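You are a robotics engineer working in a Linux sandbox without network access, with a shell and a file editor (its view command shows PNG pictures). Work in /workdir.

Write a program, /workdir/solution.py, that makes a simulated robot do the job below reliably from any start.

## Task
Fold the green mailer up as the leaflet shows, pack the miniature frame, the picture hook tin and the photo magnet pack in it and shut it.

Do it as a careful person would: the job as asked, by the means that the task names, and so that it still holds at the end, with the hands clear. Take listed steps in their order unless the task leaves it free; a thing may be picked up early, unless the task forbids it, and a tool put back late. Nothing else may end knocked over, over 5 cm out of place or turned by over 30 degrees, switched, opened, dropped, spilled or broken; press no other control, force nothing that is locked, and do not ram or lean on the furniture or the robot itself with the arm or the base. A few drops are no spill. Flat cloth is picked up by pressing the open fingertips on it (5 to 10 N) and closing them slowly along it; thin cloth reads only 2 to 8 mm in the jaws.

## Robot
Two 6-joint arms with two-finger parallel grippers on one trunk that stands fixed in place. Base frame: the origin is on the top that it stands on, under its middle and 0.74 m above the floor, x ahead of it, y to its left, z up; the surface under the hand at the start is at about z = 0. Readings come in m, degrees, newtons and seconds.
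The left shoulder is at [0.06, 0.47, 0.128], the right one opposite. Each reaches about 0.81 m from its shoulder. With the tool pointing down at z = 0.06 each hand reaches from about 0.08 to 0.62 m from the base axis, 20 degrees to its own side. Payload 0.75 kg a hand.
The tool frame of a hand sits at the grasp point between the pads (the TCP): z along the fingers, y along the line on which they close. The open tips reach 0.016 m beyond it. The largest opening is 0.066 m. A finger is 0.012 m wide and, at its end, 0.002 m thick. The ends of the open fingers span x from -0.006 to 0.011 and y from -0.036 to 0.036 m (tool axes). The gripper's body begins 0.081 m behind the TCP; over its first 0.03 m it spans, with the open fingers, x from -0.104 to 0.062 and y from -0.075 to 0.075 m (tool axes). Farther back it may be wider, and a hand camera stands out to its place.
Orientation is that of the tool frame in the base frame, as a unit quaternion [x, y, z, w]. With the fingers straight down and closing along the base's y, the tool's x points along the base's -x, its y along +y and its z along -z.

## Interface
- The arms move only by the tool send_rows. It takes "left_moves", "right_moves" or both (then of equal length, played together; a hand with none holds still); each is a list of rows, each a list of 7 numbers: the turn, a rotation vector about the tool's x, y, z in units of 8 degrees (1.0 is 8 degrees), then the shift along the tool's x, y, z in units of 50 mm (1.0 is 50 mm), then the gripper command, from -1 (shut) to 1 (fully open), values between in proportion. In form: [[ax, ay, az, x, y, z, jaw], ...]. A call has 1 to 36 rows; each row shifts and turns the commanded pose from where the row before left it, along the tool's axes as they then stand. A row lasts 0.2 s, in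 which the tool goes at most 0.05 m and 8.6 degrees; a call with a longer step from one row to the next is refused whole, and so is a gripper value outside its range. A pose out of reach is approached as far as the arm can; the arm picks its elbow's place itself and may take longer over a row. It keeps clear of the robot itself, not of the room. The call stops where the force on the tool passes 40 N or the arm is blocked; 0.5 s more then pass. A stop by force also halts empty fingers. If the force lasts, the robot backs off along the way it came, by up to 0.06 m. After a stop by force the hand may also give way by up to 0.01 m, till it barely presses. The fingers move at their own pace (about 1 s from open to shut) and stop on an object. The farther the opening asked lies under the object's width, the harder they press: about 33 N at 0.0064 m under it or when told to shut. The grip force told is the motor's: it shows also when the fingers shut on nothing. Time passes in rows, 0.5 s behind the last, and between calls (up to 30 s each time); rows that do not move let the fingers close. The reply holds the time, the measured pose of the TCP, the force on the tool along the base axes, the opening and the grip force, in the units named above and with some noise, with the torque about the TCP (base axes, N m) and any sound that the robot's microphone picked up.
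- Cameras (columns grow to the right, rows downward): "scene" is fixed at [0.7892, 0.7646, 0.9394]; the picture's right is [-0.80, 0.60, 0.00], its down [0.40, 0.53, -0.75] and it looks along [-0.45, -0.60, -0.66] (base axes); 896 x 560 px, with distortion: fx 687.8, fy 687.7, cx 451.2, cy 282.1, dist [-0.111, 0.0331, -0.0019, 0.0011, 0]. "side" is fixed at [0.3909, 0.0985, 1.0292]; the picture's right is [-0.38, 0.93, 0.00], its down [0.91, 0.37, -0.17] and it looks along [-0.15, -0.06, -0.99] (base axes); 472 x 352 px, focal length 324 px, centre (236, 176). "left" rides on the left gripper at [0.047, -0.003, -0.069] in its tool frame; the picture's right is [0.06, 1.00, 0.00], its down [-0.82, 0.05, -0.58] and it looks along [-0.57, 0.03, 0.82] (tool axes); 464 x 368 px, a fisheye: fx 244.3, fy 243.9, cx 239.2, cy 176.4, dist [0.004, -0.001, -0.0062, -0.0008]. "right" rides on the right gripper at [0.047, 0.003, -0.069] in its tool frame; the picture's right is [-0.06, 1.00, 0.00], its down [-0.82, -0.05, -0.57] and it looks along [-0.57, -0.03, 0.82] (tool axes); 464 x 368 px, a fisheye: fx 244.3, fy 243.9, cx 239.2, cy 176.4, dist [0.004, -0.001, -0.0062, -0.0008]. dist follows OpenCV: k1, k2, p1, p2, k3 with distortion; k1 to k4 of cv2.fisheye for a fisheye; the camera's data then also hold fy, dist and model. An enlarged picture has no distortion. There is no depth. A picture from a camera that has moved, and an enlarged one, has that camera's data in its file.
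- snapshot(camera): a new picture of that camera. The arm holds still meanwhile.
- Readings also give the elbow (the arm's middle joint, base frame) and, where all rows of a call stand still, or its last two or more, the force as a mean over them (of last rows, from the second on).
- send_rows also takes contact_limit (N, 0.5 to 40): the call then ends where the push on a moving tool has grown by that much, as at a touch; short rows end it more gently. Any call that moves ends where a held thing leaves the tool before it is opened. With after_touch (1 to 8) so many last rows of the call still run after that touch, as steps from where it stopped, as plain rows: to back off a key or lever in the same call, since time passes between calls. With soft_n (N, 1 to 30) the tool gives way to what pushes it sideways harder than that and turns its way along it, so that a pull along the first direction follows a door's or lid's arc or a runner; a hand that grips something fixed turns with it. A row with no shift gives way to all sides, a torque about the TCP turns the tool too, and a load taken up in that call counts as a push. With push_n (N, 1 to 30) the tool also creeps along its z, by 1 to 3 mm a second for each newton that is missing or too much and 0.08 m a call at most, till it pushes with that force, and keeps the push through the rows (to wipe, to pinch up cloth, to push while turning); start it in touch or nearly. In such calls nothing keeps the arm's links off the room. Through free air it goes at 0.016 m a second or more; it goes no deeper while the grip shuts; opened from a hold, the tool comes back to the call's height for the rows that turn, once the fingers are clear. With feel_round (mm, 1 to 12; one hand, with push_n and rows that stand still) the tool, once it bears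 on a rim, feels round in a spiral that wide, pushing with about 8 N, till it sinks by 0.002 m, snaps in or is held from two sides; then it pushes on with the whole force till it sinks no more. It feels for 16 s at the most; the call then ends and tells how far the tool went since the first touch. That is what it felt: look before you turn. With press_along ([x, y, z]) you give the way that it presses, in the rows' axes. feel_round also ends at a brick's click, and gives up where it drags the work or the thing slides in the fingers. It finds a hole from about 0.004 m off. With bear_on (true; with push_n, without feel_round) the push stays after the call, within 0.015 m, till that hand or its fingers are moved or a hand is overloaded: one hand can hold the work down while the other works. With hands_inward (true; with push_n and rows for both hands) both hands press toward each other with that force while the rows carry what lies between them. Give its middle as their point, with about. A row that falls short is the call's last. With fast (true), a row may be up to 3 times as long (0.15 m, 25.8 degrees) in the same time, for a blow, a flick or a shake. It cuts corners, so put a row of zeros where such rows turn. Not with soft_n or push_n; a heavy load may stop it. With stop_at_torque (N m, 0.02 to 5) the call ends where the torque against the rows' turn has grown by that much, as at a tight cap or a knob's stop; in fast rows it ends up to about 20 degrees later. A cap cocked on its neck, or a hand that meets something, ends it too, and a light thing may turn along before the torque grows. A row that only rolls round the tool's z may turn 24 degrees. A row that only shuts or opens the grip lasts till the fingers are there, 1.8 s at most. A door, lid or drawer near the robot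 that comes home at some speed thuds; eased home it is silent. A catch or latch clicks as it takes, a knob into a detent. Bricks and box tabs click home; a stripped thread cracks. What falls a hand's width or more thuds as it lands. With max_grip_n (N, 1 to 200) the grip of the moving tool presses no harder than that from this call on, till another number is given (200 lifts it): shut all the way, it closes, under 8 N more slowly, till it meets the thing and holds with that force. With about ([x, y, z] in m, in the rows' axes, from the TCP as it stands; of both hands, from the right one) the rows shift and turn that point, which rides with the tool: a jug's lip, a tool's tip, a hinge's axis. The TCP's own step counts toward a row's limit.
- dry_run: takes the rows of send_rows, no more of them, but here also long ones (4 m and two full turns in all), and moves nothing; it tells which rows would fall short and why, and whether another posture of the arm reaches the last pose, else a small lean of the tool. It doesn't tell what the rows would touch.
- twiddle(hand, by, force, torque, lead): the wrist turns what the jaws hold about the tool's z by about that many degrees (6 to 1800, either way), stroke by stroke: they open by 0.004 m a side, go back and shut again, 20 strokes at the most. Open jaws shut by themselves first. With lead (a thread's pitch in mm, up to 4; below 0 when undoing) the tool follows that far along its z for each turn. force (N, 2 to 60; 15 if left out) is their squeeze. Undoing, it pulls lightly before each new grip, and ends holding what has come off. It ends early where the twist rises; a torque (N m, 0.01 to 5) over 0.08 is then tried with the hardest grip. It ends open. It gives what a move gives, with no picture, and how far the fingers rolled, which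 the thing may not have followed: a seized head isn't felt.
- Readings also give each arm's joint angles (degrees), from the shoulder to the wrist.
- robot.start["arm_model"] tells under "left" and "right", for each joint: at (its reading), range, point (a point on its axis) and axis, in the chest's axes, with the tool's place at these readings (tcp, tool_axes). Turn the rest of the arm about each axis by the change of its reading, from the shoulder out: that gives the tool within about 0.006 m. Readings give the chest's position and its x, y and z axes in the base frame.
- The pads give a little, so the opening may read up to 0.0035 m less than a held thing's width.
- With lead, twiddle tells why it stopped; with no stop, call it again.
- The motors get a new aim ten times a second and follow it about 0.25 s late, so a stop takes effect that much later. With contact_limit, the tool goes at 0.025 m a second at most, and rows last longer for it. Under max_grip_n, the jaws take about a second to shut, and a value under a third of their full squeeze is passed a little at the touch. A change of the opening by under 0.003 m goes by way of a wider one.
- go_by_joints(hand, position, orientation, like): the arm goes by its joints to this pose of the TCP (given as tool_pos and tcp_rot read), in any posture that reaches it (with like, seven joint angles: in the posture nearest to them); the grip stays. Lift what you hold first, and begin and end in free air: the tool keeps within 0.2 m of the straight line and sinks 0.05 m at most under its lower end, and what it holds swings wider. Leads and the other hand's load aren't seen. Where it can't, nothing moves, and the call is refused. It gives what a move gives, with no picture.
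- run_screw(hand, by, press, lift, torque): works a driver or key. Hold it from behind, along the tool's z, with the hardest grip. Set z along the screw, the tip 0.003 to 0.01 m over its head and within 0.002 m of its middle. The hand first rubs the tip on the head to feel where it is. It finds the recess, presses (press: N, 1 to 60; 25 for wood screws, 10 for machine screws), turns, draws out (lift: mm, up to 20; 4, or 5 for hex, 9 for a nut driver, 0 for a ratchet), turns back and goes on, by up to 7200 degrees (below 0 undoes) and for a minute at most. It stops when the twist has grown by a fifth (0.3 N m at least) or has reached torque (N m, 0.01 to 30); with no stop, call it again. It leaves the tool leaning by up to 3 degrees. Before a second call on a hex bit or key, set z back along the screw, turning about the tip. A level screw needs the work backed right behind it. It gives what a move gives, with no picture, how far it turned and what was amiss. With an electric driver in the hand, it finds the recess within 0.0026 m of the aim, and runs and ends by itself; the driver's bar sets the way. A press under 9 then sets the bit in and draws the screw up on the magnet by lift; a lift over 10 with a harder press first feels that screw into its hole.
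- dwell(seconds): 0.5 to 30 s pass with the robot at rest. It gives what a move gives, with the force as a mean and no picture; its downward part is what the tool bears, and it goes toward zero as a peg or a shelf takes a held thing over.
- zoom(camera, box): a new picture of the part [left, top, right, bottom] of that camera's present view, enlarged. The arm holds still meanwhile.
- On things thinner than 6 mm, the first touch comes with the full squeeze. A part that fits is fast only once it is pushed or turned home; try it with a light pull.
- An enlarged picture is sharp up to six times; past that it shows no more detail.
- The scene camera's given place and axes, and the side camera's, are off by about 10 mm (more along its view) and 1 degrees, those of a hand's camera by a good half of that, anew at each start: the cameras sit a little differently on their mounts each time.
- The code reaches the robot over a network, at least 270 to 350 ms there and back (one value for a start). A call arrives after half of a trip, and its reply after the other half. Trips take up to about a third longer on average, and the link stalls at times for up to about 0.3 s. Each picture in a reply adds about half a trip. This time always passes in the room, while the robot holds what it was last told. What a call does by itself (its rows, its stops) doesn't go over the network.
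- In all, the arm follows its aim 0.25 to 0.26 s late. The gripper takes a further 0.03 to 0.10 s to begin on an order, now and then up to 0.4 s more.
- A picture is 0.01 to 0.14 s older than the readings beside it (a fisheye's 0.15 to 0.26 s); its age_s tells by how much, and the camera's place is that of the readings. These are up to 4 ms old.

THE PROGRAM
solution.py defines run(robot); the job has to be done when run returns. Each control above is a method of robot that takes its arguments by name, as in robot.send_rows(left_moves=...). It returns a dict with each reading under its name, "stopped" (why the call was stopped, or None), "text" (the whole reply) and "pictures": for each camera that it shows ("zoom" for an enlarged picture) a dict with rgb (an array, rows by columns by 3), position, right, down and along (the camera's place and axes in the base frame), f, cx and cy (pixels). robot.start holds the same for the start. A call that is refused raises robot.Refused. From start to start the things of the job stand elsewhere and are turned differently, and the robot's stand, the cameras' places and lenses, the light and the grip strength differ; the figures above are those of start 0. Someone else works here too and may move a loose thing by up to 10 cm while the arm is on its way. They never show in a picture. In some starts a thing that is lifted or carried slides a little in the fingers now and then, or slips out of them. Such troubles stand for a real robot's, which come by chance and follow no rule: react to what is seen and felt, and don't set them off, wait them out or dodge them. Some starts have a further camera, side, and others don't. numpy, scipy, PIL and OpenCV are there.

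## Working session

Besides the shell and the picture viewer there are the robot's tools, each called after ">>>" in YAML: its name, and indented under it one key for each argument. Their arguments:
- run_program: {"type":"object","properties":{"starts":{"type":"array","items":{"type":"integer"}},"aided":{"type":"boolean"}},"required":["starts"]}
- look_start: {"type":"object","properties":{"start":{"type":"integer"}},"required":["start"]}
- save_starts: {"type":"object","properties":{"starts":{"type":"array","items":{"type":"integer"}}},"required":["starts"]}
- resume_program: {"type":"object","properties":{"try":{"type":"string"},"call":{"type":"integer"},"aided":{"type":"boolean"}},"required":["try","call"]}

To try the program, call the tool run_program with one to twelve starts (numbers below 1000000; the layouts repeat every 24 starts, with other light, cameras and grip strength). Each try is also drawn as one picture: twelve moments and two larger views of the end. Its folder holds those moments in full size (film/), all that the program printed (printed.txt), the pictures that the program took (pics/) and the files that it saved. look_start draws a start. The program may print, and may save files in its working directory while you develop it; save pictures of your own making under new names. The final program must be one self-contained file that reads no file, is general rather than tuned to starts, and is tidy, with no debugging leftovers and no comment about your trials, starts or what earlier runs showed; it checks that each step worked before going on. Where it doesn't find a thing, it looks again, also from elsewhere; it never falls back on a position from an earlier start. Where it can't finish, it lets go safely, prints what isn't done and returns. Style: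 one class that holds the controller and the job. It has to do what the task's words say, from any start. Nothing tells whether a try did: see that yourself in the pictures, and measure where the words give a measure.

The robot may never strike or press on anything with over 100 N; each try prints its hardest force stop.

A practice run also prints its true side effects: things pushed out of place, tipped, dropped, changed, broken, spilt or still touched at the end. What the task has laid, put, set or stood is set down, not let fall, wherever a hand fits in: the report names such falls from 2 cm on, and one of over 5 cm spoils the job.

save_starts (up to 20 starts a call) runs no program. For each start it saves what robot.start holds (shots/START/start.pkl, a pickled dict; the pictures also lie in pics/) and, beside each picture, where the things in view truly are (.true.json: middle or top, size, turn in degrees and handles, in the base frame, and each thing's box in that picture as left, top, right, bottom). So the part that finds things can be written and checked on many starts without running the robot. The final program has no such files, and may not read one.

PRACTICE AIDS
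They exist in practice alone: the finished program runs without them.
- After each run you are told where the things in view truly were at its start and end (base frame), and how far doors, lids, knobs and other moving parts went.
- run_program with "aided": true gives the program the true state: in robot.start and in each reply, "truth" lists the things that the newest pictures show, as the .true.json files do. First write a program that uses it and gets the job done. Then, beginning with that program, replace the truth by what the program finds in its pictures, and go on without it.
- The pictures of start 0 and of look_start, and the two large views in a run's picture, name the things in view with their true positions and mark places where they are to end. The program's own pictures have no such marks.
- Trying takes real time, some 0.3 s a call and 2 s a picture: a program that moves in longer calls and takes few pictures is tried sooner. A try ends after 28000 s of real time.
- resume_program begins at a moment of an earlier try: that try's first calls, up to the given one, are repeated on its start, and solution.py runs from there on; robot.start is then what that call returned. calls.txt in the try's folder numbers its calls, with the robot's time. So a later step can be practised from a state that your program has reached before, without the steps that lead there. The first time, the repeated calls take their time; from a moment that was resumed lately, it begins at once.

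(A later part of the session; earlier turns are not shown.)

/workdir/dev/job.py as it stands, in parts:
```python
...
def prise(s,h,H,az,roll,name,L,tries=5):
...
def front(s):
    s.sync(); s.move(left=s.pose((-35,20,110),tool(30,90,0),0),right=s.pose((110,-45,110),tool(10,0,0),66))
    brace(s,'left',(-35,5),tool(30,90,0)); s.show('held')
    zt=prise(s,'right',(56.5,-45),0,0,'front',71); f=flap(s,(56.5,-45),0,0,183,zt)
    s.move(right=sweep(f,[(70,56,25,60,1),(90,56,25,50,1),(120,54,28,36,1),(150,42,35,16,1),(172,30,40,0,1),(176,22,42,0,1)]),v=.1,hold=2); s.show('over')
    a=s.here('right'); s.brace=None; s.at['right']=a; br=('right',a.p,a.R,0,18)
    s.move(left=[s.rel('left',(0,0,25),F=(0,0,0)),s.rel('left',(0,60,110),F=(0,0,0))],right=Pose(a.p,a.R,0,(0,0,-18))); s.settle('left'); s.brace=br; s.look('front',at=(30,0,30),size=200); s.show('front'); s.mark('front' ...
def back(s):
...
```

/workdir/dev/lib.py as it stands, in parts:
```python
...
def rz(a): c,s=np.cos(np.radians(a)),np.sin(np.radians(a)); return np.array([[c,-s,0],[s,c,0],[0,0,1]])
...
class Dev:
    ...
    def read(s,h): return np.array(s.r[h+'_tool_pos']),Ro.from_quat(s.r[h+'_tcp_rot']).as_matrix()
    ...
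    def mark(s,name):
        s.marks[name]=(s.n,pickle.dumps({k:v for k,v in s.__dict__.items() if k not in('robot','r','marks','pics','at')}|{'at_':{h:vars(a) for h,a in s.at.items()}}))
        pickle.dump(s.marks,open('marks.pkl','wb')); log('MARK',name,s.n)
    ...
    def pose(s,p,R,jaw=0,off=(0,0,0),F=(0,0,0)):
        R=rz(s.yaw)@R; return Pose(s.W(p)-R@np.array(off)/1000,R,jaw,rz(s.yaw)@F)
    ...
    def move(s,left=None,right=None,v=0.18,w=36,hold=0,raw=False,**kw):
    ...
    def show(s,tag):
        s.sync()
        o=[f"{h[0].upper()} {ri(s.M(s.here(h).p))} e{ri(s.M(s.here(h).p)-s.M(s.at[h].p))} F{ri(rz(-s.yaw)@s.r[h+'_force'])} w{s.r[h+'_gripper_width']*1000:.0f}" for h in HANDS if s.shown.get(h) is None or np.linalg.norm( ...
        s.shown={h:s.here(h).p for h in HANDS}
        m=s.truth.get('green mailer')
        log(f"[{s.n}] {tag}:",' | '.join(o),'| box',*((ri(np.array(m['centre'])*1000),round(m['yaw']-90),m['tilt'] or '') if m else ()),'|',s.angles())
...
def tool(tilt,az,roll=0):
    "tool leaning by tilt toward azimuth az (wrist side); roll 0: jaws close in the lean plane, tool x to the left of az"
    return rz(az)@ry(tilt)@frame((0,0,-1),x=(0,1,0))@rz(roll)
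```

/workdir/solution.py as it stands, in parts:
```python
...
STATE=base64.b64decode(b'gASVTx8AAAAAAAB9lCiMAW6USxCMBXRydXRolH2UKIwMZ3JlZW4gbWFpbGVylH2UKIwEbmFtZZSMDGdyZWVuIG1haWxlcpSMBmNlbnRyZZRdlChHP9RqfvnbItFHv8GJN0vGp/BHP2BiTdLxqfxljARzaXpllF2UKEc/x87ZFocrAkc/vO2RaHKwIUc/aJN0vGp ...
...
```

```bash
cd /workdir; cat dev/job.py; cat dev/e13.py; cat dev/mk.py; cat dev/last.sh
```

```text
MOCK=None
def sweep(f,table,step=10):
    T=np.array(table,float); out=[f(*T[0])]
    for a,b in zip(T,T[1:]):
        n=max(1,int(np.ceil(abs(b[0]-a[0])/step))); out+=[f(*(a+(b-a)*i/n)) for i in range(1,n+1)]
    return out
def ang(s,n):
    for k,t in s.seen.items():
        if 'now' in t and short(k)==n: return t['now']
def up(s,h,z=150,v=0.18):
    a=s.at[h]; s.move(**{h:Pose([a.p[0],a.p[1],z/1000],a.R,a.jaw)},v=v)
def park(s,h,z=0.2):
    s.move(**{h:Pose([0.30,0.27*SIDE[h],z],frame((0,0,-1),x=(-1,0,0)),66)},v=.24,w=42)
def slide(s,h,path,n=11):
    "drag the pressed finger through world points"
    a=s.at[h]; P=[a.p]+[np.array([*p[:2],a.p[2]]) for p in path]
    s.move(**{h:[Pose(q,a.R,a.jaw,unit(q-p)*3) for p,q in zip(P,P[1:])]},v=.07,push_n=n,bear_on=True,raw=True,press_along=(s.cmd[h][1].T@[0,0,-1]).tolist()); s.resync(h); s.show('slide')
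def wtool(s,*a): return rz(-s.yaw)@tool(*a)
def shift(s,h,goal):
    for i in range(3):
        s.sync(); d=np.array([*goal,0])-s.O
        if np.linalg.norm(d)<0.008: break
        slide(s,h,[s.at[h].p+d])
        if MOCK: MOCK([*goal,s.yaw])
def drag(s,goal,pin=(10,80),mov=(-20,-80)):
    s.sync(); s.move(right=s.pose((*mov,130),wtool(s,10,-100,180),0),left=s.pose((*pin,130),wtool(s,18,100,0),0))
    hold(s,'right',mov,wtool(s,10,-100,180),0,10,30); hold(s,'left',pin,wtool(s,18,100,0),0,5,30)
    for i in range(3):
        s.sync(); da=goal[2]-s.yaw; c=s.at['left'].p
        if abs(da)<2.5: break
        slide(s,'right',[c+rz(a)@(s.at['right'].p-c) for a in np.linspace(0,da,int(abs(da)/12)+2)[1:]])
        if MOCK: MOCK([*(c+rz(da)@(s.O-c))[:2],goal[2]])
    s.move(left=[s.rel('left',(0,0,25)),s.rel('left',(0,60,60))]); s.settle('left'); shift(s,'right',goal[:2])
    s.move(**{h:[s.rel(h,(0,0,30)),s.rel(h,(0,0,130))] for h in HANDS}); s.settle('right'); s.sync(); log('box',s.O.round(3),round(s.yaw))
def hold(s,h,p,R,jaw=66,n=14,via=130,pre=(0,0,0)):
    g=s.pose((*p,15),R,jaw); s.move(**{h:[s.pose((*p,via),R,jaw),g]}); touch(s,h,g)
    a=s.at[h]; F=np.array([0,0,-n*0.7]); s.move(**{h:[Pose(a.p,a.R,a.jaw,F),Pose(a.p,a.R,a.jaw,F+rz(s.yaw)@pre)]},raw=True); bear(s,h,n,5)
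def branch(s,h,g,sign):
    q=ik(h,g.p-g.R[:,2]*TIP,g.R)
    if sign<0: q=(q*[1,1,1,1,-1,1]+[0,0,0,180,0,180]+180)%360-180
    p,R=fk(h,q-s.dq[h]); s.call('go_by_joints',hand=h,position=p.tolist(),orientation=Ro.from_matrix(R).as_quat().tolist(),like=np.insert(q,2,0).tolist()); s.resync(h); log('branch',ri(q),ri(s.q(h)))
def brace(s,h,p,R,jaw=0,n=21,via=50):
    g=s.pose((*p,12),R,jaw); s.move(**{h:[s.pose((*p,via),R,jaw),g]}); touch(s,h,g)
    a=s.at[h]; s.brace=(h,a.p,a.R,jaw,n)
def away(s,h,z=130):
    s.move(**{h:[s.rel(h,(0,0,25),F=(0,0,0)),Pose([*s.at[h].p[:2],z/1000],s.at[h].R,s.at[h].jaw)]}); s.settle(h)
def prise(s,h,H,az,roll,name,L,tries=5):
    "lift the free edge L from hinge point H to 60 deg; returns table height as read"
    out=rz(az)[:,0]; off=np.array([0,33*np.cos(np.radians(roll)),0]); H=np.array([*H,0.]); D=5
    P=lambda x,z,t,n=0,d=0: s.pose(H+(L+x)*out+[0,0,z],tool(t,az,roll),66,off,-n*out-[0,0,d])
    tip=lambda: s.M(s.here(h).p+s.here(h).R@off/1000)-H-L*out
    def push(t,N):
        nonlocal D
        s.sync(); g=P(4.5,9,t); s.move(**{h:[P(6,18,t),g]}); touch(s,h,g); x0,zt=tip()@out,tip()[2]; a=ang(s,name)
        r=s.move(**{h:[P(x0,zt,t,0,4),P(0,zt,t,2,D),P(0,zt,t,N,D),P(0,zt,t,N,D)]},v=.02,raw=True); s.sync(); x,z=tip()@out,tip()[2]-zt
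        log(f'   t{t} D{D} a{a} x0 {x0:.1f} z {zt:.1f} x {x:.1f} dz {z:.1f} f{ri(rz(-s.yaw)@s.r[h+"_force"])}')
        if z>1.6: D+=3
        elif r['stopped']: D=max(2,D-2)
        return zt
    s.move(**{h:[P(10,z,10) for z in(110,30)]})
    for i in range(tries):
        zt=push(8,5); s.move(**{h:P(0,zt+16,8)},v=.1,raw=True)
        zt=push(20,4.5)
        s.move(**{h:[P(r*np.cos(np.radians(a))-L,zt+r*np.sin(np.radians(a)),t,n) for a,r,t,n in((13,L,20,4),(28,L-2,23,3),(42,L-7,26,2.5),(60,L-14,27,2))]},v=.1,raw=True)
        if ang(s,name) is None: s.look('prise',h)
        s.show('prise')
        if ang(s,name)>40: return zt
        s.move(**{h:P(8,40,10)})
    raise RuntimeError('prise failed')
def crease(s,h,name,H,az,L,roll,end,holder,width):
    out=rz(az)[:,0]; sg=np.cos(np.radians(roll)); r=L-15
    s.move(**{h:s.pose(np.array([*H,110])+(L+10)*out,tool(10,az,roll),66,(0,33*sg,0))})
    brace(s,HANDS[h=='left'],*holder); s.show('held')
    zt=prise(s,h,H,az,roll,name,L); H=np.array([*H,1.5])
    f=lambda th,r,t,j,k=0: s.pose(arc(H,out,r,th)+arc((0,0,0),out,-2,th+90)+[0,0,zt],tool(t,az,roll),j,(0,sg*j/2,0),arc((0,0,0),out,k*(0.42*th+7)*width*0.0135/r,th+90))
    T=[(70,r,25,60,1),(90,r,25,50,1),(120,r,25,40,1),(150,r,25,30,1)]; T=[t for t in T if t[0]<end]+[(end,r,25,np.interp(end,[90,150],[50,30]),1)]
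    s.move(**{h:sweep(f,T)},v=.14,hold=2); s.show('over')
    b=min(end,170)*0.58-22
    s.move(**{h:sweep(f,[T[-1],(b,r,25,50,0)],20)+[f(b,L+15,25,50)]}); away(s,h,110); s.look('rest '+name,at=H+[0,0,20],size=130); s.show('rest')
    assert ang(s,name)>40
def carry(s,h,p,R,goal):
    s.sync(); hold(s,h,p,R,0,10,40); shift(s,h,goal); away(s,h,40); s.sync()
def earpose(s,th,e,be=0,k=0,jaw=0,v=13,r=48,lift=0,side=0):
    R,o,_=panels({'back':th,'bear+':e})['bear+']; G=R@rz(be)@tool(90,90,180)
    M=0.0025*(0.42*th+7)+np.interp(th,[0,90,128,140,167],[.03,0,0,.25,.4]); n=np.array([np.sin(np.radians(th)),0,np.cos(np.radians(th))])
    return s.pose(R@[-56.5-r,90+v,1.5]+o-G[:,2]*lift,G,jaw,(0,-side*jaw/2,0),F=k*M/r*1000*n)
def flap(s,H,az,roll,width,zt=0):
    out=rz(az)[:,0]; sg=np.cos(np.radians(roll)); H=np.array([*H,1.5])
    return lambda th,r,t,j,k=0: s.pose(arc(H,out,r,th)+arc((0,0,0),out,-2,th+90)+[0,0,zt],tool(t,az,roll),j,(0,sg*j/2,0),arc((0,0,0),out,k*(0.42*th+7)*width*0.0135/r,th+90))
def ear0(s):
    for h in HANDS: s.settle(h)
    s.sync(); s.move(left=s.pose((-90,130,130),tool(15,90,0),66),right=s.pose((-85,-20,110),tool(24,-20,-90),0))
    brace(s,'right',(-95,-20),tool(24,-20,-90),n=18); s.show('held')
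    zt=prise(s,'left',(-97,90),90,0,'bear+',53.8); f=flap(s,(-97,90),90,0,66,zt)
    s.move(left=sweep(f,[(60,40,27,66,1),(88,40,25,60,1),(35,40,25,60,0)],15)+[f(35,70,25,60)]); away(s,'left',110); away(s,'right',110); s.mark('eared')
def front(s):
    s.sync(); s.move(left=s.pose((-35,20,110),tool(30,90,0),0),right=s.pose((110,-45,110),tool(10,0,0),66))
    brace(s,'left',(-35,5),tool(30,90,0)); s.show('held')
    zt=prise(s,'right',(56.5,-45),0,0,'front',71); f=flap(s,(56.5,-45),0,0,183,zt)
    s.move(right=sweep(f,[(70,56,25,60,1),(90,56,25,50,1),(120,54,28,36,1),(150,42,35,16,1),(172,30,40,0,1),(176,22,42,0,1)]),v=.1,hold=2); s.show('over')
    a=s.here('right'); s.brace=None; s.at['right']=a; br=('right',a.p,a.R,0,18)
    s.move(left=[s.rel('left',(0,0,25),F=(0,0,0)),s.rel('left',(0,60,110),F=(0,0,0))],right=Pose(a.p,a.R,0,(0,0,-18))); s.settle('left'); s.brace=br; s.look('front',at=(30,0,30),size=200); s.show('front'); s.mark('front')
def back(s):
    s.sync(); g=s.pose((-60,300,220),tool(25,65,0),30); s.move(left=g); branch(s,'left',s.pose((-60,280,200),tool(30,60,180),30),-1)
    s.move(left=[earpose(s,0,48,-12,jaw=36,lift=100),earpose(s,0,46,-12,jaw=36,lift=50)]); s.sync()
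    s.move(left=[earpose(s,0,48,-12,jaw=30,lift=25),earpose(s,0,52,-12,jaw=16)],v=.08)
    s.move(left=[earpose(s,0,52,-12)],hold=3); s.show('pinch'); s.look('pinch',at=(-100,90,30),size=130)
    f=lambda *a: earpose(s,*a)
    T=[(0,52,-12,0),(45,35,8,1),(88,0,22,1),(125,-22,20,1),(145,-32,15,1),(163,-40,10,1)]
    for i in range(1,len(T)):
        r=s.move(left=sweep(f,T[i-1:i+1]),v=.06); s.show(f'{T[i]}')
        if i in(3,5): s.look(f'{T[i]}',at=(-30,20,60),size=220)
        if r['stopped']: return
    s.move(left=sweep(f,[T[-1],(125,-22,20,.3),(86,-5,22,0)]),v=.1); s.move(left=[earpose(s,86,-5,22,jaw=30)]*4+[earpose(s,86,-5,22,jaw=30,lift=70)],v=.1); s.look('free',at=(-60,20,60),size=220); s.show('free')
    f=flap(s,(56.5,-45),0,0,183); s.move(right=sweep(f,[(172,30,40,0,1),(140,45,35,0,.5),(85,55,30,0,0),(80,90,30,0,0)],15)); away(s,'right',130); s.look('free',at=(0,0,60),size=220); s.show('free')
def run(robot):
    s=Dev(robot,STATE)
    ear0(s); front(s); back(s); s.mark('back')
import sys,pickle,glob,base64
src=open('/workdir/dev/lib.py').read()
st='STATE=None\n'
if len(sys.argv)>2:
    d=glob.glob(f'/workdir/runs/{sys.argv[2]}*')[0]; n,b=pickle.load(open(d+'/marks.pkl','rb'))[sys.argv[3]]
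    st=f'import base64\nSTATE=base64.b64decode({base64.b64encode(b)!r})\n'; print(d.split('/')[-1],'call',n)
open('/workdir/solution.py','w').write(src+open('/workdir/dev/job.py').read()+st+open(sys.argv[1]).read())
os=__import__('os'); os.system('python3 /workdir/dev/mock.py')
n=$(ls -d /workdir/runs/*/ | tail -1 | sed 's/.*runs.\([0-9]*\)_.*/\1/'); rm -f /tmp/sheet*.jpg
for d in /workdir/runs/${n}_*/; do s=$(basename $d); echo "== $s"; cat $d/log.txt | grep -v "${1:-^MARK}" | tail -${2:-60}; cp $d/sheet.jpg /tmp/sheet${s#*start}.jpg 2>/dev/null; cp $d/sheet.jpg /tmp/sheet.jpg 2>/dev/null; done
```

>>> resume_program:
  try: "035_start2"
  call: 16
  aided: true

```text
start 2: the program crashed; ended at 185 s after 100 calls; force stops 5, the hardest at 42 N; side effects: gift mailer is still touched; picture: runs/049_start2/film.png
truly, at the start (base frame, m): green mailer middle [0.241, -0.077, 0.002], turned 94.0 degrees; miniature frame middle [0.311, 0.467, 0.013], turned -179.0 degrees; green mailer inside top [0.237, -0.077, 0.003], turned 94.0 degrees; picture hook tin middle [0.312, 0.382, 0.013], turned -179.0 degrees; photo magnet pack middle [0.313, 0.297, 0.013], turned -179.0 degrees; green mailer left inner wall middle [0.257, -0.282, 0.002], turned to 0.0 degrees (shut 90.0, open 0.0); gift tray middle [0.312, 0.382, 0.006], turned -179.0 degrees; green mailer left wall top middle [0.254, -0.244, 0.002], turned to 0.0 degrees (shut 90.0, open 0.0); green mailer left front ear middle [0.34, -0.185, 0.002], turned to -0.0 degrees (shut 90.0, open 0.0); green mailer left outer wall middle [0.251, -0.206, 0.002], turned to -0.0 degrees (shut 90.0, open 0.0); green mailer left back ear middle [0.159, -0.199, 0.002], turned to 0.0 degrees (shut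 90.0, open 0.0)
truly, at the end (base frame, m): green mailer middle [0.321, -0.139, 0.002], turned 82.0 degrees; miniature frame middle [0.311, 0.467, 0.013], turned -179.0 degrees; green mailer inside top [0.317, -0.138, 0.003], turned 82.0 degrees; picture hook tin middle [0.312, 0.382, 0.013], turned -179.0 degrees; photo magnet pack middle [0.313, 0.297, 0.013], turned -179.0 degrees; green mailer back wall middle [0.229, -0.126, 0.002], turned to 0.0 degrees (shut 90.0, open 0.0); green mailer front wall middle [0.411, -0.151, 0.002], turned to 0.9 degrees (shut 90.0, open 0.0); green mailer left front ear middle [0.395, -0.265, 0.002], turned to 0.1 degrees (shut 90.0, open 0.0); green mailer right back ear middle [0.245, -0.018, 0.018], turned to 40.6 degrees (shut 90.0, open 0.0); green mailer right outer wall middle [0.338, -0.011, 0.002], turned to 0.1 degrees (shut 90.0, open 0.0); green mailer left back ear middle [0.215, -0.241, 0.002], turned to 0.1 degrees (shut 90.0, open 0.0); green mailer left outer wall middle [0.303, -0.267, 0.002], turned to 0.1 degrees (shut 90.0, open 0.0); green mailer lid middle [0.14, -0.114, 0.002], turned to -0.0 degrees (shut 90.0, open 0.0); green mailer right wall top middle [0.343, 0.028, 0.002], turned to -0.0 degrees (shut 90.0, open 0.0); green mailer right front ear middle [0.426, -0.037, 0.002], turned to 0.0 degrees (shut 90.0, open 0.0); green mailer left wall top middle [0.298, -0.305, 0.002], turned to -0.1 degrees (shut 90.0, open 0.0)
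truly, parts that move: green mailer left inner wall turns from 90 (shut) to 0 (open) degrees: 0 at the start, 0 to 0 on the way, 0 at the end; green mailer left wall top turns from 90 (shut) to 0 (open) degrees: 0 at the start, -0.1 to 0 on the way, -0.1 at the end; green mailer left front ear turns from 90 (shut) to 0 (open) degrees: -0 at the start, -0 to 0.1 on the way, 0.1 at the end; green mailer left outer wall turns from 90 (shut) to 0 (open) degrees: -0 at the start, -0 to 0.3 on the way, 0.1 at the end; green mailer left back ear turns from 90 (shut) to 0 (open) degrees: 0 at the start, 0 to 0.1 on the way, 0.1 at the end; green mailer back wall turns from 90 (shut) to 0 (open) degrees: -0 at the start, -0 to 0.1 on the way, 0 at the end; green mailer left lid wing turns from 90 (shut) to 0 (open) degrees: 0 at the start, 0 to 0.2 on the way, 0.2 at the end; green mailer front wall turns from 90 (shut) to 0 (open) degrees: 0.1 at the start, -0 to 3.8 on the way, 0.9 at the end
Traceback (most recent call last):
  File "solution.py", line 304, in run
    ear0(s); front(s); back(s); s.mark('back')
             ~~~~~^^^
  File "solution.py", line 283, in front
    zt=prise(s,'right',(56.5,-45),0,0,'front',71); f=flap(s,(56.5,-45),0,0,183,zt)
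  File "solution.py", line 253, in prise
    raise RuntimeError('prise failed')
RuntimeError: prise failed
```

```bash
cd /workdir; bash dev/last.sh
```

```text
== 049_start2
[19] held: L [-92,128,132] e[0,0,0] F[2,-3,1] w66 | R [-91,-19,4] e[0,0,0] F[1,3,1] w0 | box [319,-137,2] -5  | 
   t8 D5 a0.1 x0 2.6 z 4.4 x -0.5 dz 1.9 f[-4,18,0]
   t20 D8 a1.4 x0 3.2 z 4.4 x 0.9 dz -0.1 f[-5,15,1]
[28] prise: L [-103,76,65] e[-5,-5,11] F[-3,7,-1] w66 | R [-91,-20,4] e[2,-4,0] F[-7,-3,22] w0 | box [320,-140,2] -5  | 
   t8 D8 a0.0 x0 3.3 z 4.3 x -0.4 dz 1.4 f[-2,14,1]
   t20 D8 a0.7 x0 3.6 z 4.6 x 0.8 dz 0.3 f[-5,14,2]
[37] prise:  | box [320,-140,2] -5  | 
   t8 D8 a0.5 x0 3.6 z 4.4 x -0.3 dz 1.3 f[-4,15,1]
   t20 D8 a1.3 x0 1.5 z 4.3 x 0.7 dz 2.1 f[-2,11,2]
[46] prise:  | box [320,-140,2] -5  | 
   t8 D11 a0.8 x0 5.1 z 4.3 x -0.5 dz -0.1 f[-5,17,3]
   t20 D11 a0.7 x0 3.0 z 4.4 x 1.7 dz 0.2 f[0,4,2]
[55] prise: R [-90,-19,4] e[4,-5,0] F[-3,-2,21] w0 | box [322,-142,2] -5  | bear+=3
   t8 D11 a2.6 x0 4.2 z 4.4 x -0.6 dz -0.0 f[-1,9,5]
   t20 D11 a4.9 x0 4.0 z 4.4 x 2.1 dz 0.1 f[-2,5,2]
[64] prise: L [-104,78,65] e[-7,-3,11] F[-4,8,-1] w66 | box [322,-142,2] -5  | bear+=74
[70] held: L [-35,4,9] e[0,0,0] F[1,-2,1] w0 | R [109,-44,111] e[0,0,0] F[-5,-3,-2] w66 | box [323,-145,2] -5  | bear+=41
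   t8 D5 a-0.0 x0 4.3 z -5.8 x -1.5 dz -1.4 f[17,5,3]
   t20 D5 a0.4 x0 5.1 z -6.3 x -2.7 dz -4.1 f[18,7,0]
  STOP stopped in row 4 (right hand): the force on the tool passed its limit at 40 N (the readings are from after the stop); the commanded pose is now the me
[79] prise: L [-34,5,10] e[0,0,0] F[-3,6,0] w0 | R [100,-39,17] e[0,0,0] F[-1,0,3] w66 | box [318,-138,2] -8  | front=1 bear+=41
   t8 D5 a0.0 x0 2.1 z -6.3 x 0.7 dz 0.3 f[19,6,-12]
   t20 D5 a0.0 x0 3.1 z -6.7 x 1.7 dz -3.5 f[20,6,1]
  STOP stopped in row 3 (right hand): the force on the tool passed its limit at 42 N (the readings are from after the stop); the commanded pose is now the me
[88] prise: R [99,-47,8] e[0,0,0] F[1,-1,1] w66 | box [319,-138,2] -8  | bear+=41
   t8 D5 a0.0 x0 4.2 z -5.6 x -0.1 dz -0.6 f[21,7,-2]
   t20 D5 a1.1 x0 5.3 z -7.6 x 0.2 dz -5.2 f[12,2,-2]
  STOP stopped in row 3 (right hand): the force on the tool passed its limit at 40 N (the readings are from after the stop); the commanded pose is now the me
[97] prise: R [97,-44,3] e[0,0,0] F[-1,-2,1] w66 | box [320,-139,2] -8  | front=1 bear+=41
   t8 D5 a-0.0 x0 3.6 z -5.7 x -0.4 dz -1.0 f[16,3,4]
   t20 D5 a0.9 x0 4.1 z -8.4 x 0.2 dz -4.2 f[17,6,0]
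  STOP stopped in row 3 (right hand): the force on the tool passed its limit at 42 N (the readings are from after the stop); the commanded pose is now the me
[106] prise: R [97,-43,6] e[0,0,0] F[5,2,-6] w66 | box [320,-139,2] -8  | bear+=41
   t8 D5 a0.0 x0 3.7 z -5.4 x -1.2 dz -0.6 f[18,7,-2]
   t20 D5 a0.9 x0 5.2 z -8.4 x -0.7 dz -5.3 f[12,1,-4]
  STOP stopped in row 3 (right hand): the force on the tool passed its limit at 40 N (the readings are from after the stop); the commanded pose is now the me
[115] prise:  | box [321,-139,2] -8  | bear+=41
```

View /workdir/runs/049_start2/film.png

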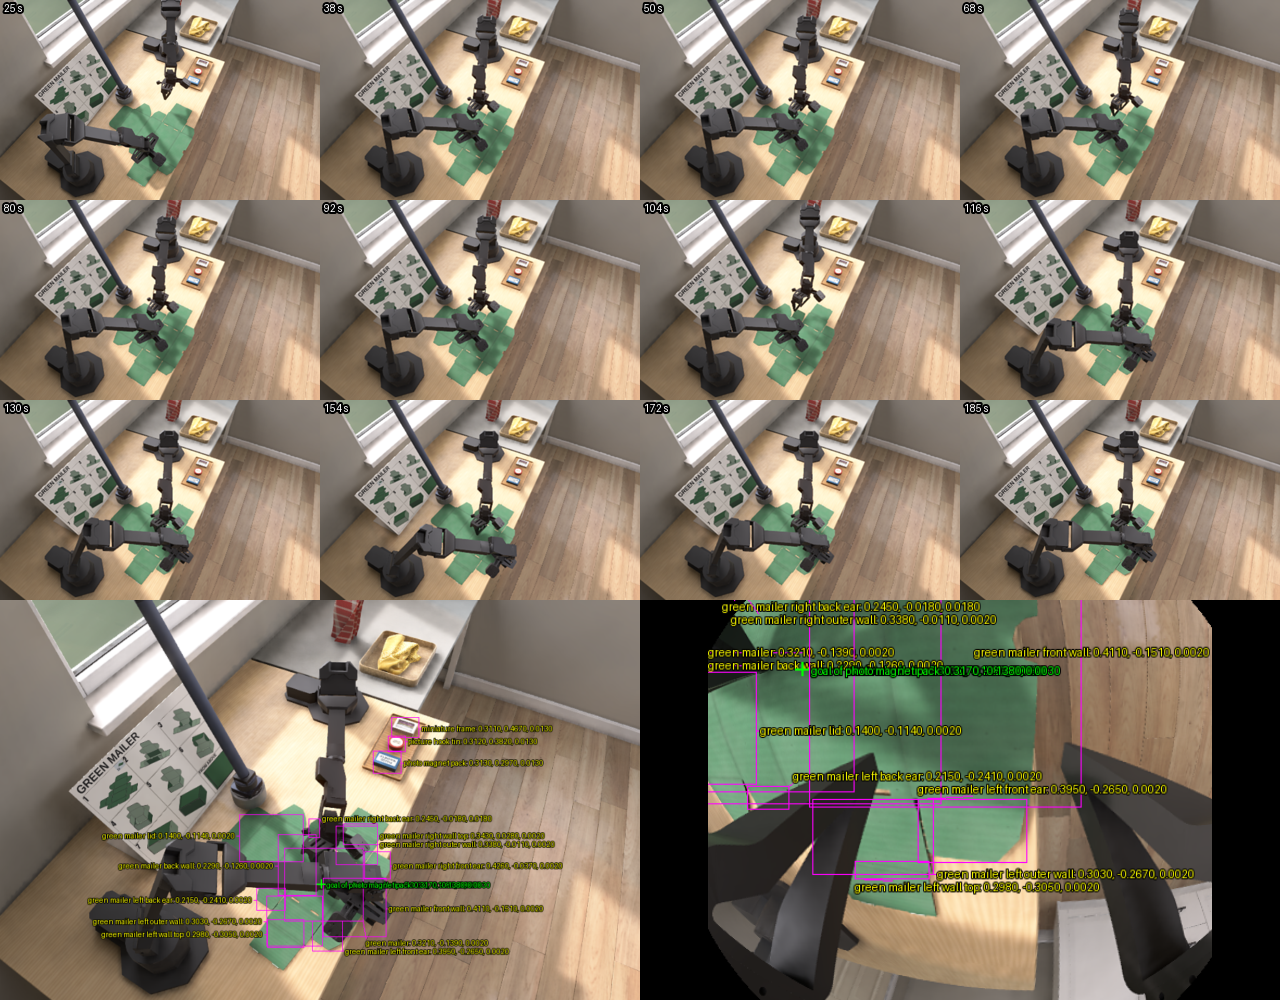

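```bash
cd /workdir; ls runs
```

```text
003_start2
004_start2
005_start2
006_start2
007_start2
008_start2
009_start2
010_start2
011_start16
011_start2
011_start4
012_start2
013_start16
013_start2
013_start4
014_start2
015_start2
016_start2
017_start2
018_start2
019_start2
020_start2
021_start2
022_start2
023_start2
024_start2
025_start2
026_start2
027_start2
028_start2
029_start2
030_start2
031_start2
032_start2
033_start2
034_start2
035_start2
036_start2
037_start2
038_start2
039_start2
040_start2
041_start2
042_start2
043_start2
044_start2
045_start2
046_start2
047_start2
048_start2
049_start2
```

```bash
cd /workdir
python3 - <<'E'
s=open('dev/job.py').read()
s=s.replace('''def crease(s,h''','''def scoop(s,h,H,az,roll,name,L):
    out=rz(az)[:,0]; off=np.array([0,33*np.cos(np.radians(roll)),0]); H=np.array([*H,0.])
    P=lambda x,z,t,n=0,d=0: s.pose(H+(L+x)*out+[0,0,z],tool(t,az,roll),66,off,-n*out-[0,0,d])
    s.move(**{h:[P(14,60,20),P(12,-10,22)]}); s.move(**{h:[P(-3,-10,22,2),P(-4,-10,22,3)]},v=.04,hold=1); s.show('under')
    s.move(**{h:[P(r*np.cos(np.radians(a))-L,r*np.sin(np.radians(a)),t,n) for a,r,t,n in((4,L-5,22,3),(15,L-6,22,3),(28,L-7,23,3),(42,L-10,26,2.5),(60,L-14,27,2))]},v=.08); s.show('scoop')
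    return 0
def crease(s,h''')
s=s.replace("zt=prise(s,'right',(56.5,-45),0,0,'front',71)","zt=scoop(s,'right',(56.5,-45),0,0,'front',71)")
open('dev/job.py','w').write(s)
E
cat > dev/e13.py <<'E'
def run(robot):
    s=Dev(robot,STATE)
    front(s); back(s); s.mark('back')
E
python3 dev/mk.py dev/e13.py 049 eared
```

```text
21 right {'self': 64} ['back:121'] [31,33,67,18,102,126]
22 right {'self': 57} ['back:121', 'away:46'] [31,32,61,19,109,128]
mock ok 23 calls 53 s
049_start2 call 67
```

>>> resume_program:
  try: "049_start2"
  call: 67
  aided: true

```text
start 2: the program crashed; ended at 153 s after 22 calls; force stops 1, the hardest at 40 N; side effects: gift mailer front is still touched; gift mailer right back ear is still touched; gift mailer lid is still touched; picture: runs/050_start2/film.png
truly, at the start (base frame, m): green mailer middle [0.241, -0.077, 0.002], turned 94.0 degrees; miniature frame middle [0.311, 0.467, 0.013], turned -179.0 degrees; green mailer inside top [0.237, -0.077, 0.003], turned 94.0 degrees; picture hook tin middle [0.312, 0.382, 0.013], turned -179.0 degrees; photo magnet pack middle [0.313, 0.297, 0.013], turned -179.0 degrees; green mailer left inner wall middle [0.257, -0.282, 0.002], turned to 0.0 degrees (shut 90.0, open 0.0); gift tray middle [0.312, 0.382, 0.006], turned -179.0 degrees; green mailer left wall top middle [0.254, -0.244, 0.002], turned to 0.0 degrees (shut 90.0, open 0.0); green mailer left front ear middle [0.34, -0.185, 0.002], turned to -0.0 degrees (shut 90.0, open 0.0); green mailer left outer wall middle [0.251, -0.206, 0.002], turned to -0.0 degrees (shut 90.0, open 0.0); green mailer left back ear middle [0.159, -0.199, 0.002], turned to 0.0 degrees (shut 90.0, open 0.0)
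truly, at the end (base frame, m): green mailer middle [0.324, -0.142, 0.003], turned 30.0 degrees; miniature frame middle [0.311, 0.467, 0.013], turned -179.0 degrees; green mailer inside top [0.322, -0.139, 0.005], turned 30.0 degrees; picture hook tin middle [0.312, 0.382, 0.013], turned -179.0 degrees; photo magnet pack middle [0.313, 0.297, 0.013], turned -179.0 degrees; green mailer right back ear middle [0.396, -0.054, 0.037], turned to -50.2 degrees (shut 90.0, open 0.0); green mailer front wall middle [0.341, -0.171, 0.029], turned to 132.3 degrees (shut 90.0, open 0.0); green mailer right outer wall middle [0.436, -0.078, 0.002], turned to 2.0 degrees (shut 90.0, open 0.0); green mailer lid middle [0.332, -0.152, 0.1], turned to -40.9 degrees (shut 90.0, open 0.0); green mailer right front ear middle [0.441, -0.115, 0.027], turned to -2.5 degrees (shut 90.0, open 0.0); green mailer back wall middle [0.31, -0.118, 0.025], turned to 143.2 degrees (shut 90.0, open 0.0); green mailer right lid wing middle [0.426, -0.098, 0.097], turned to 0.5 degrees (shut 90.0, open 0.0); green mailer right wall top middle [0.47, -0.059, 0.003], turned to -0.0 degrees (shut 90.0, open 0.0); green mailer right inner wall middle [0.503, -0.04, 0.003], turned to -0.0 degrees (shut 90.0, open 0.0); green mailer left front ear middle [0.241, -0.229, 0.031], turned to -2.1 degrees (shut 90.0, open 0.0); green mailer left lid wing middle [0.238, -0.206, 0.101], turned to 0.7 degrees (shut 90.0, open 0.0)
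truly, parts that move: green mailer left inner wall turns from 90 (shut) to 0 (open) degrees: 0 at the start, -0.1 to 0 on the way, -0.1 at the end; green mailer left wall top turns from 90 (shut) to 0 (open) degrees: 0 at the start, -0.1 to 0 on the way, -0 at the end; green mailer left front ear turns from 90 (shut) to 0 (open) degrees: -0 at the start, -11.4 to 0.1 on the way, -2.1 at the end; green mailer left outer wall turns from 90 (shut) to 0 (open) degrees: -0 at the start, -0 to 2.4 on the way, 0.7 at the end; green mailer left back ear turns from 90 (shut) to 0 (open) degrees: 0 at the start, -0.3 to 0.4 on the way, -0.3 at the end; green mailer back wall turns from 90 (shut) to 0 (open) degrees: -0 at the start, -0.9 to 143.2 on the way, 143.2 at the end; green mailer left lid wing turns from 90 (shut) to 0 (open) degrees: 0 at the start, 0 to 0.7 on the way, 0.7 at the end; green mailer front wall turns from 90 (shut) to 0 (open) degrees: 0.1 at the start, 0.1 to 140.1 on the way, 132.3 at the end
Traceback (most recent call last):
  File "solution.py", line 310, in run
    front(s); back(s); s.mark('back')
              ~~~~^^^
  File "solution.py", line 304, in back
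    s.move(left=sweep(f,[T[-1],(125,-22,20,.3),(86,-5,22,0)]),v=.1); s.move(left=[earpose(s,86,-5,22,jaw=30)]*4+[earpose(s,86,-5,22,jaw=30,lift=70)],v=.1); s.look('free',at=(-60,20,60),size=220); s.show('free')
    ~~~~~~^^^^^^^^^^^^^^^^^^^^^^^^^^^^^^^^^^^^^^^^^^^^^^^^^^^^^^^^^
  File "solution.py", line 107, in move
    aims={h:s.aim(h,Pose(A[h].p+t*(g.p-A[h].p),A[h].R@Ro.from_rotvec(t*turn[h]).as_matrix(),g.jaw,A[h].F+t*(g.F-A[h].F))) for h,g in goal.items()}
            ~~~~~^^^^^^^^^^^^^^^^^^^^^^^^^^^^^^^^^^^^^^^^^^^^^^^^^^^^^^^^^^^^^^^^^^^^^^^^^^^^^^^^^^^^^^^^^^^^^^^^^^^^^^^^
  File "solution.py", line 92, in aim
    if q is None or (q<LO).any() or (q>HI).any(): raise RuntimeError(f'{h} cannot reach {s.M(g.p).round()} {q}')
                                                  ^^^^^^^^^^^^^^^^^^^^^^^^^^^^^^^^^^^^^^^^^^^^^^^^^^^^^^^^^^^^^^
RuntimeError: left cannot reach [-29.  88.  24.] None
```

```bash
cd /workdir; bash dev/last.sh
```

```text
== 050_start2
[70] held: L [-35,4,9] e[0,0,0] F[-2,3,0] w0 | R [109,-44,111] e[0,0,0] F[-5,-5,-2] w66 | box [323,-145,2] -5  | bear+=41
[72] under: L [-35,5,9] e[-2,8,0] F[-2,-6,20] w0 | R [94,-44,10] e[0,8,8] F[17,7,-3] w66 | box [322,-138,2] -5  | front=2 bear+=41
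[73] scoop: R [56,-41,71] e[0,4,7] F[14,8,-1] w66 | box [322,-138,2] -5 1 | front=63 bear+=41
  STOP stopped in row 12 (left hand): the force on the tool passed its limit at 40 N (the readings are from after the stop); the commanded pose is now the me
[74] over: L [-33,4,11] e[0,0,0] F[-2,3,0] w0 | R [12,-36,41] e[0,0,0] F[3,2,1] w0 | box [320,-138,2] -5  | front=140 fear-=-11 bear+=40 fear+=-11
[76] front: L [-34,63,129] e[-1,-2,7] F[7,-11,0] w0 | R [31,-49,29] e[17,-14,-12] F[4,4,6] w0 | box [319,-139,2] -6  | front=138 fear-=-6 bear+=40 fear+=-6
branch [39,3,94,-150,-82,-1] [40,4,95,-150,-82,0]
[81] pinch: L [-95,105,18] e[3,-1,7] F[-4,5,1] w2 | R [36,-47,28] e[19,-19,-13] F[2,2,6] w0 | box [314,-145,3] -5 1 | front=134 fear-=-2 bear+=50 fear+=-2
[83] (45, 35, 8, 1): L [-86,106,53] e[-14,-9,12] F[-5,1,5] w3 | R [41,-42,27] e[19,-22,-15] F[4,-2,4] w0 | box [307,-154,13] -1 12 | back=14 front=136 fear-=-2 bear+=37 fear+=-2
[84] (88, 0, 22, 1): L [-62,105,54] e[9,3,4] F[1,-2,-6] w2 | R [39,-41,26] e[23,-25,-15] F[10,1,4] w0 | box [314,-157,10] -4 5 | back=82 front=137 fear-=-4 outer-=2 bear+=-4 fear+=-3
[85] (125, -22, 20, 1): L [-50,103,44] e[9,8,1] F[-5,4,-5] w2 | R [39,-28,26] e[25,-18,-15] F[8,0,3] w0 | box [318,-161,5] -17 4 | back=118 front=137 fear-=-4 lid=-6 bear+=-34 fear+=-4
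[87] (145, -32, 15, 1): L [-48,100,36] e[9,23,1] F[-20,5,13] w5 | R [40,-18,27] e[22,-7,-14] F[8,1,3] w0 | box [322,-154,4] -40 2 | back=130 front=138 fear-=-4 lid=-22 bear+=-47 fear+=-4 outer+=2
[88] (163, -40, 10, 1): L [-38,98,34] e[0,17,11] F[-22,-5,25] w6 | R [46,-11,27] e[15,1,-14] F[3,-1,4] w0 | box [324,-142,3] -60 1 | back=143 front=132 fear-=-2 lid=-40 bear+=-50 fear+=-3 outer+=2
```

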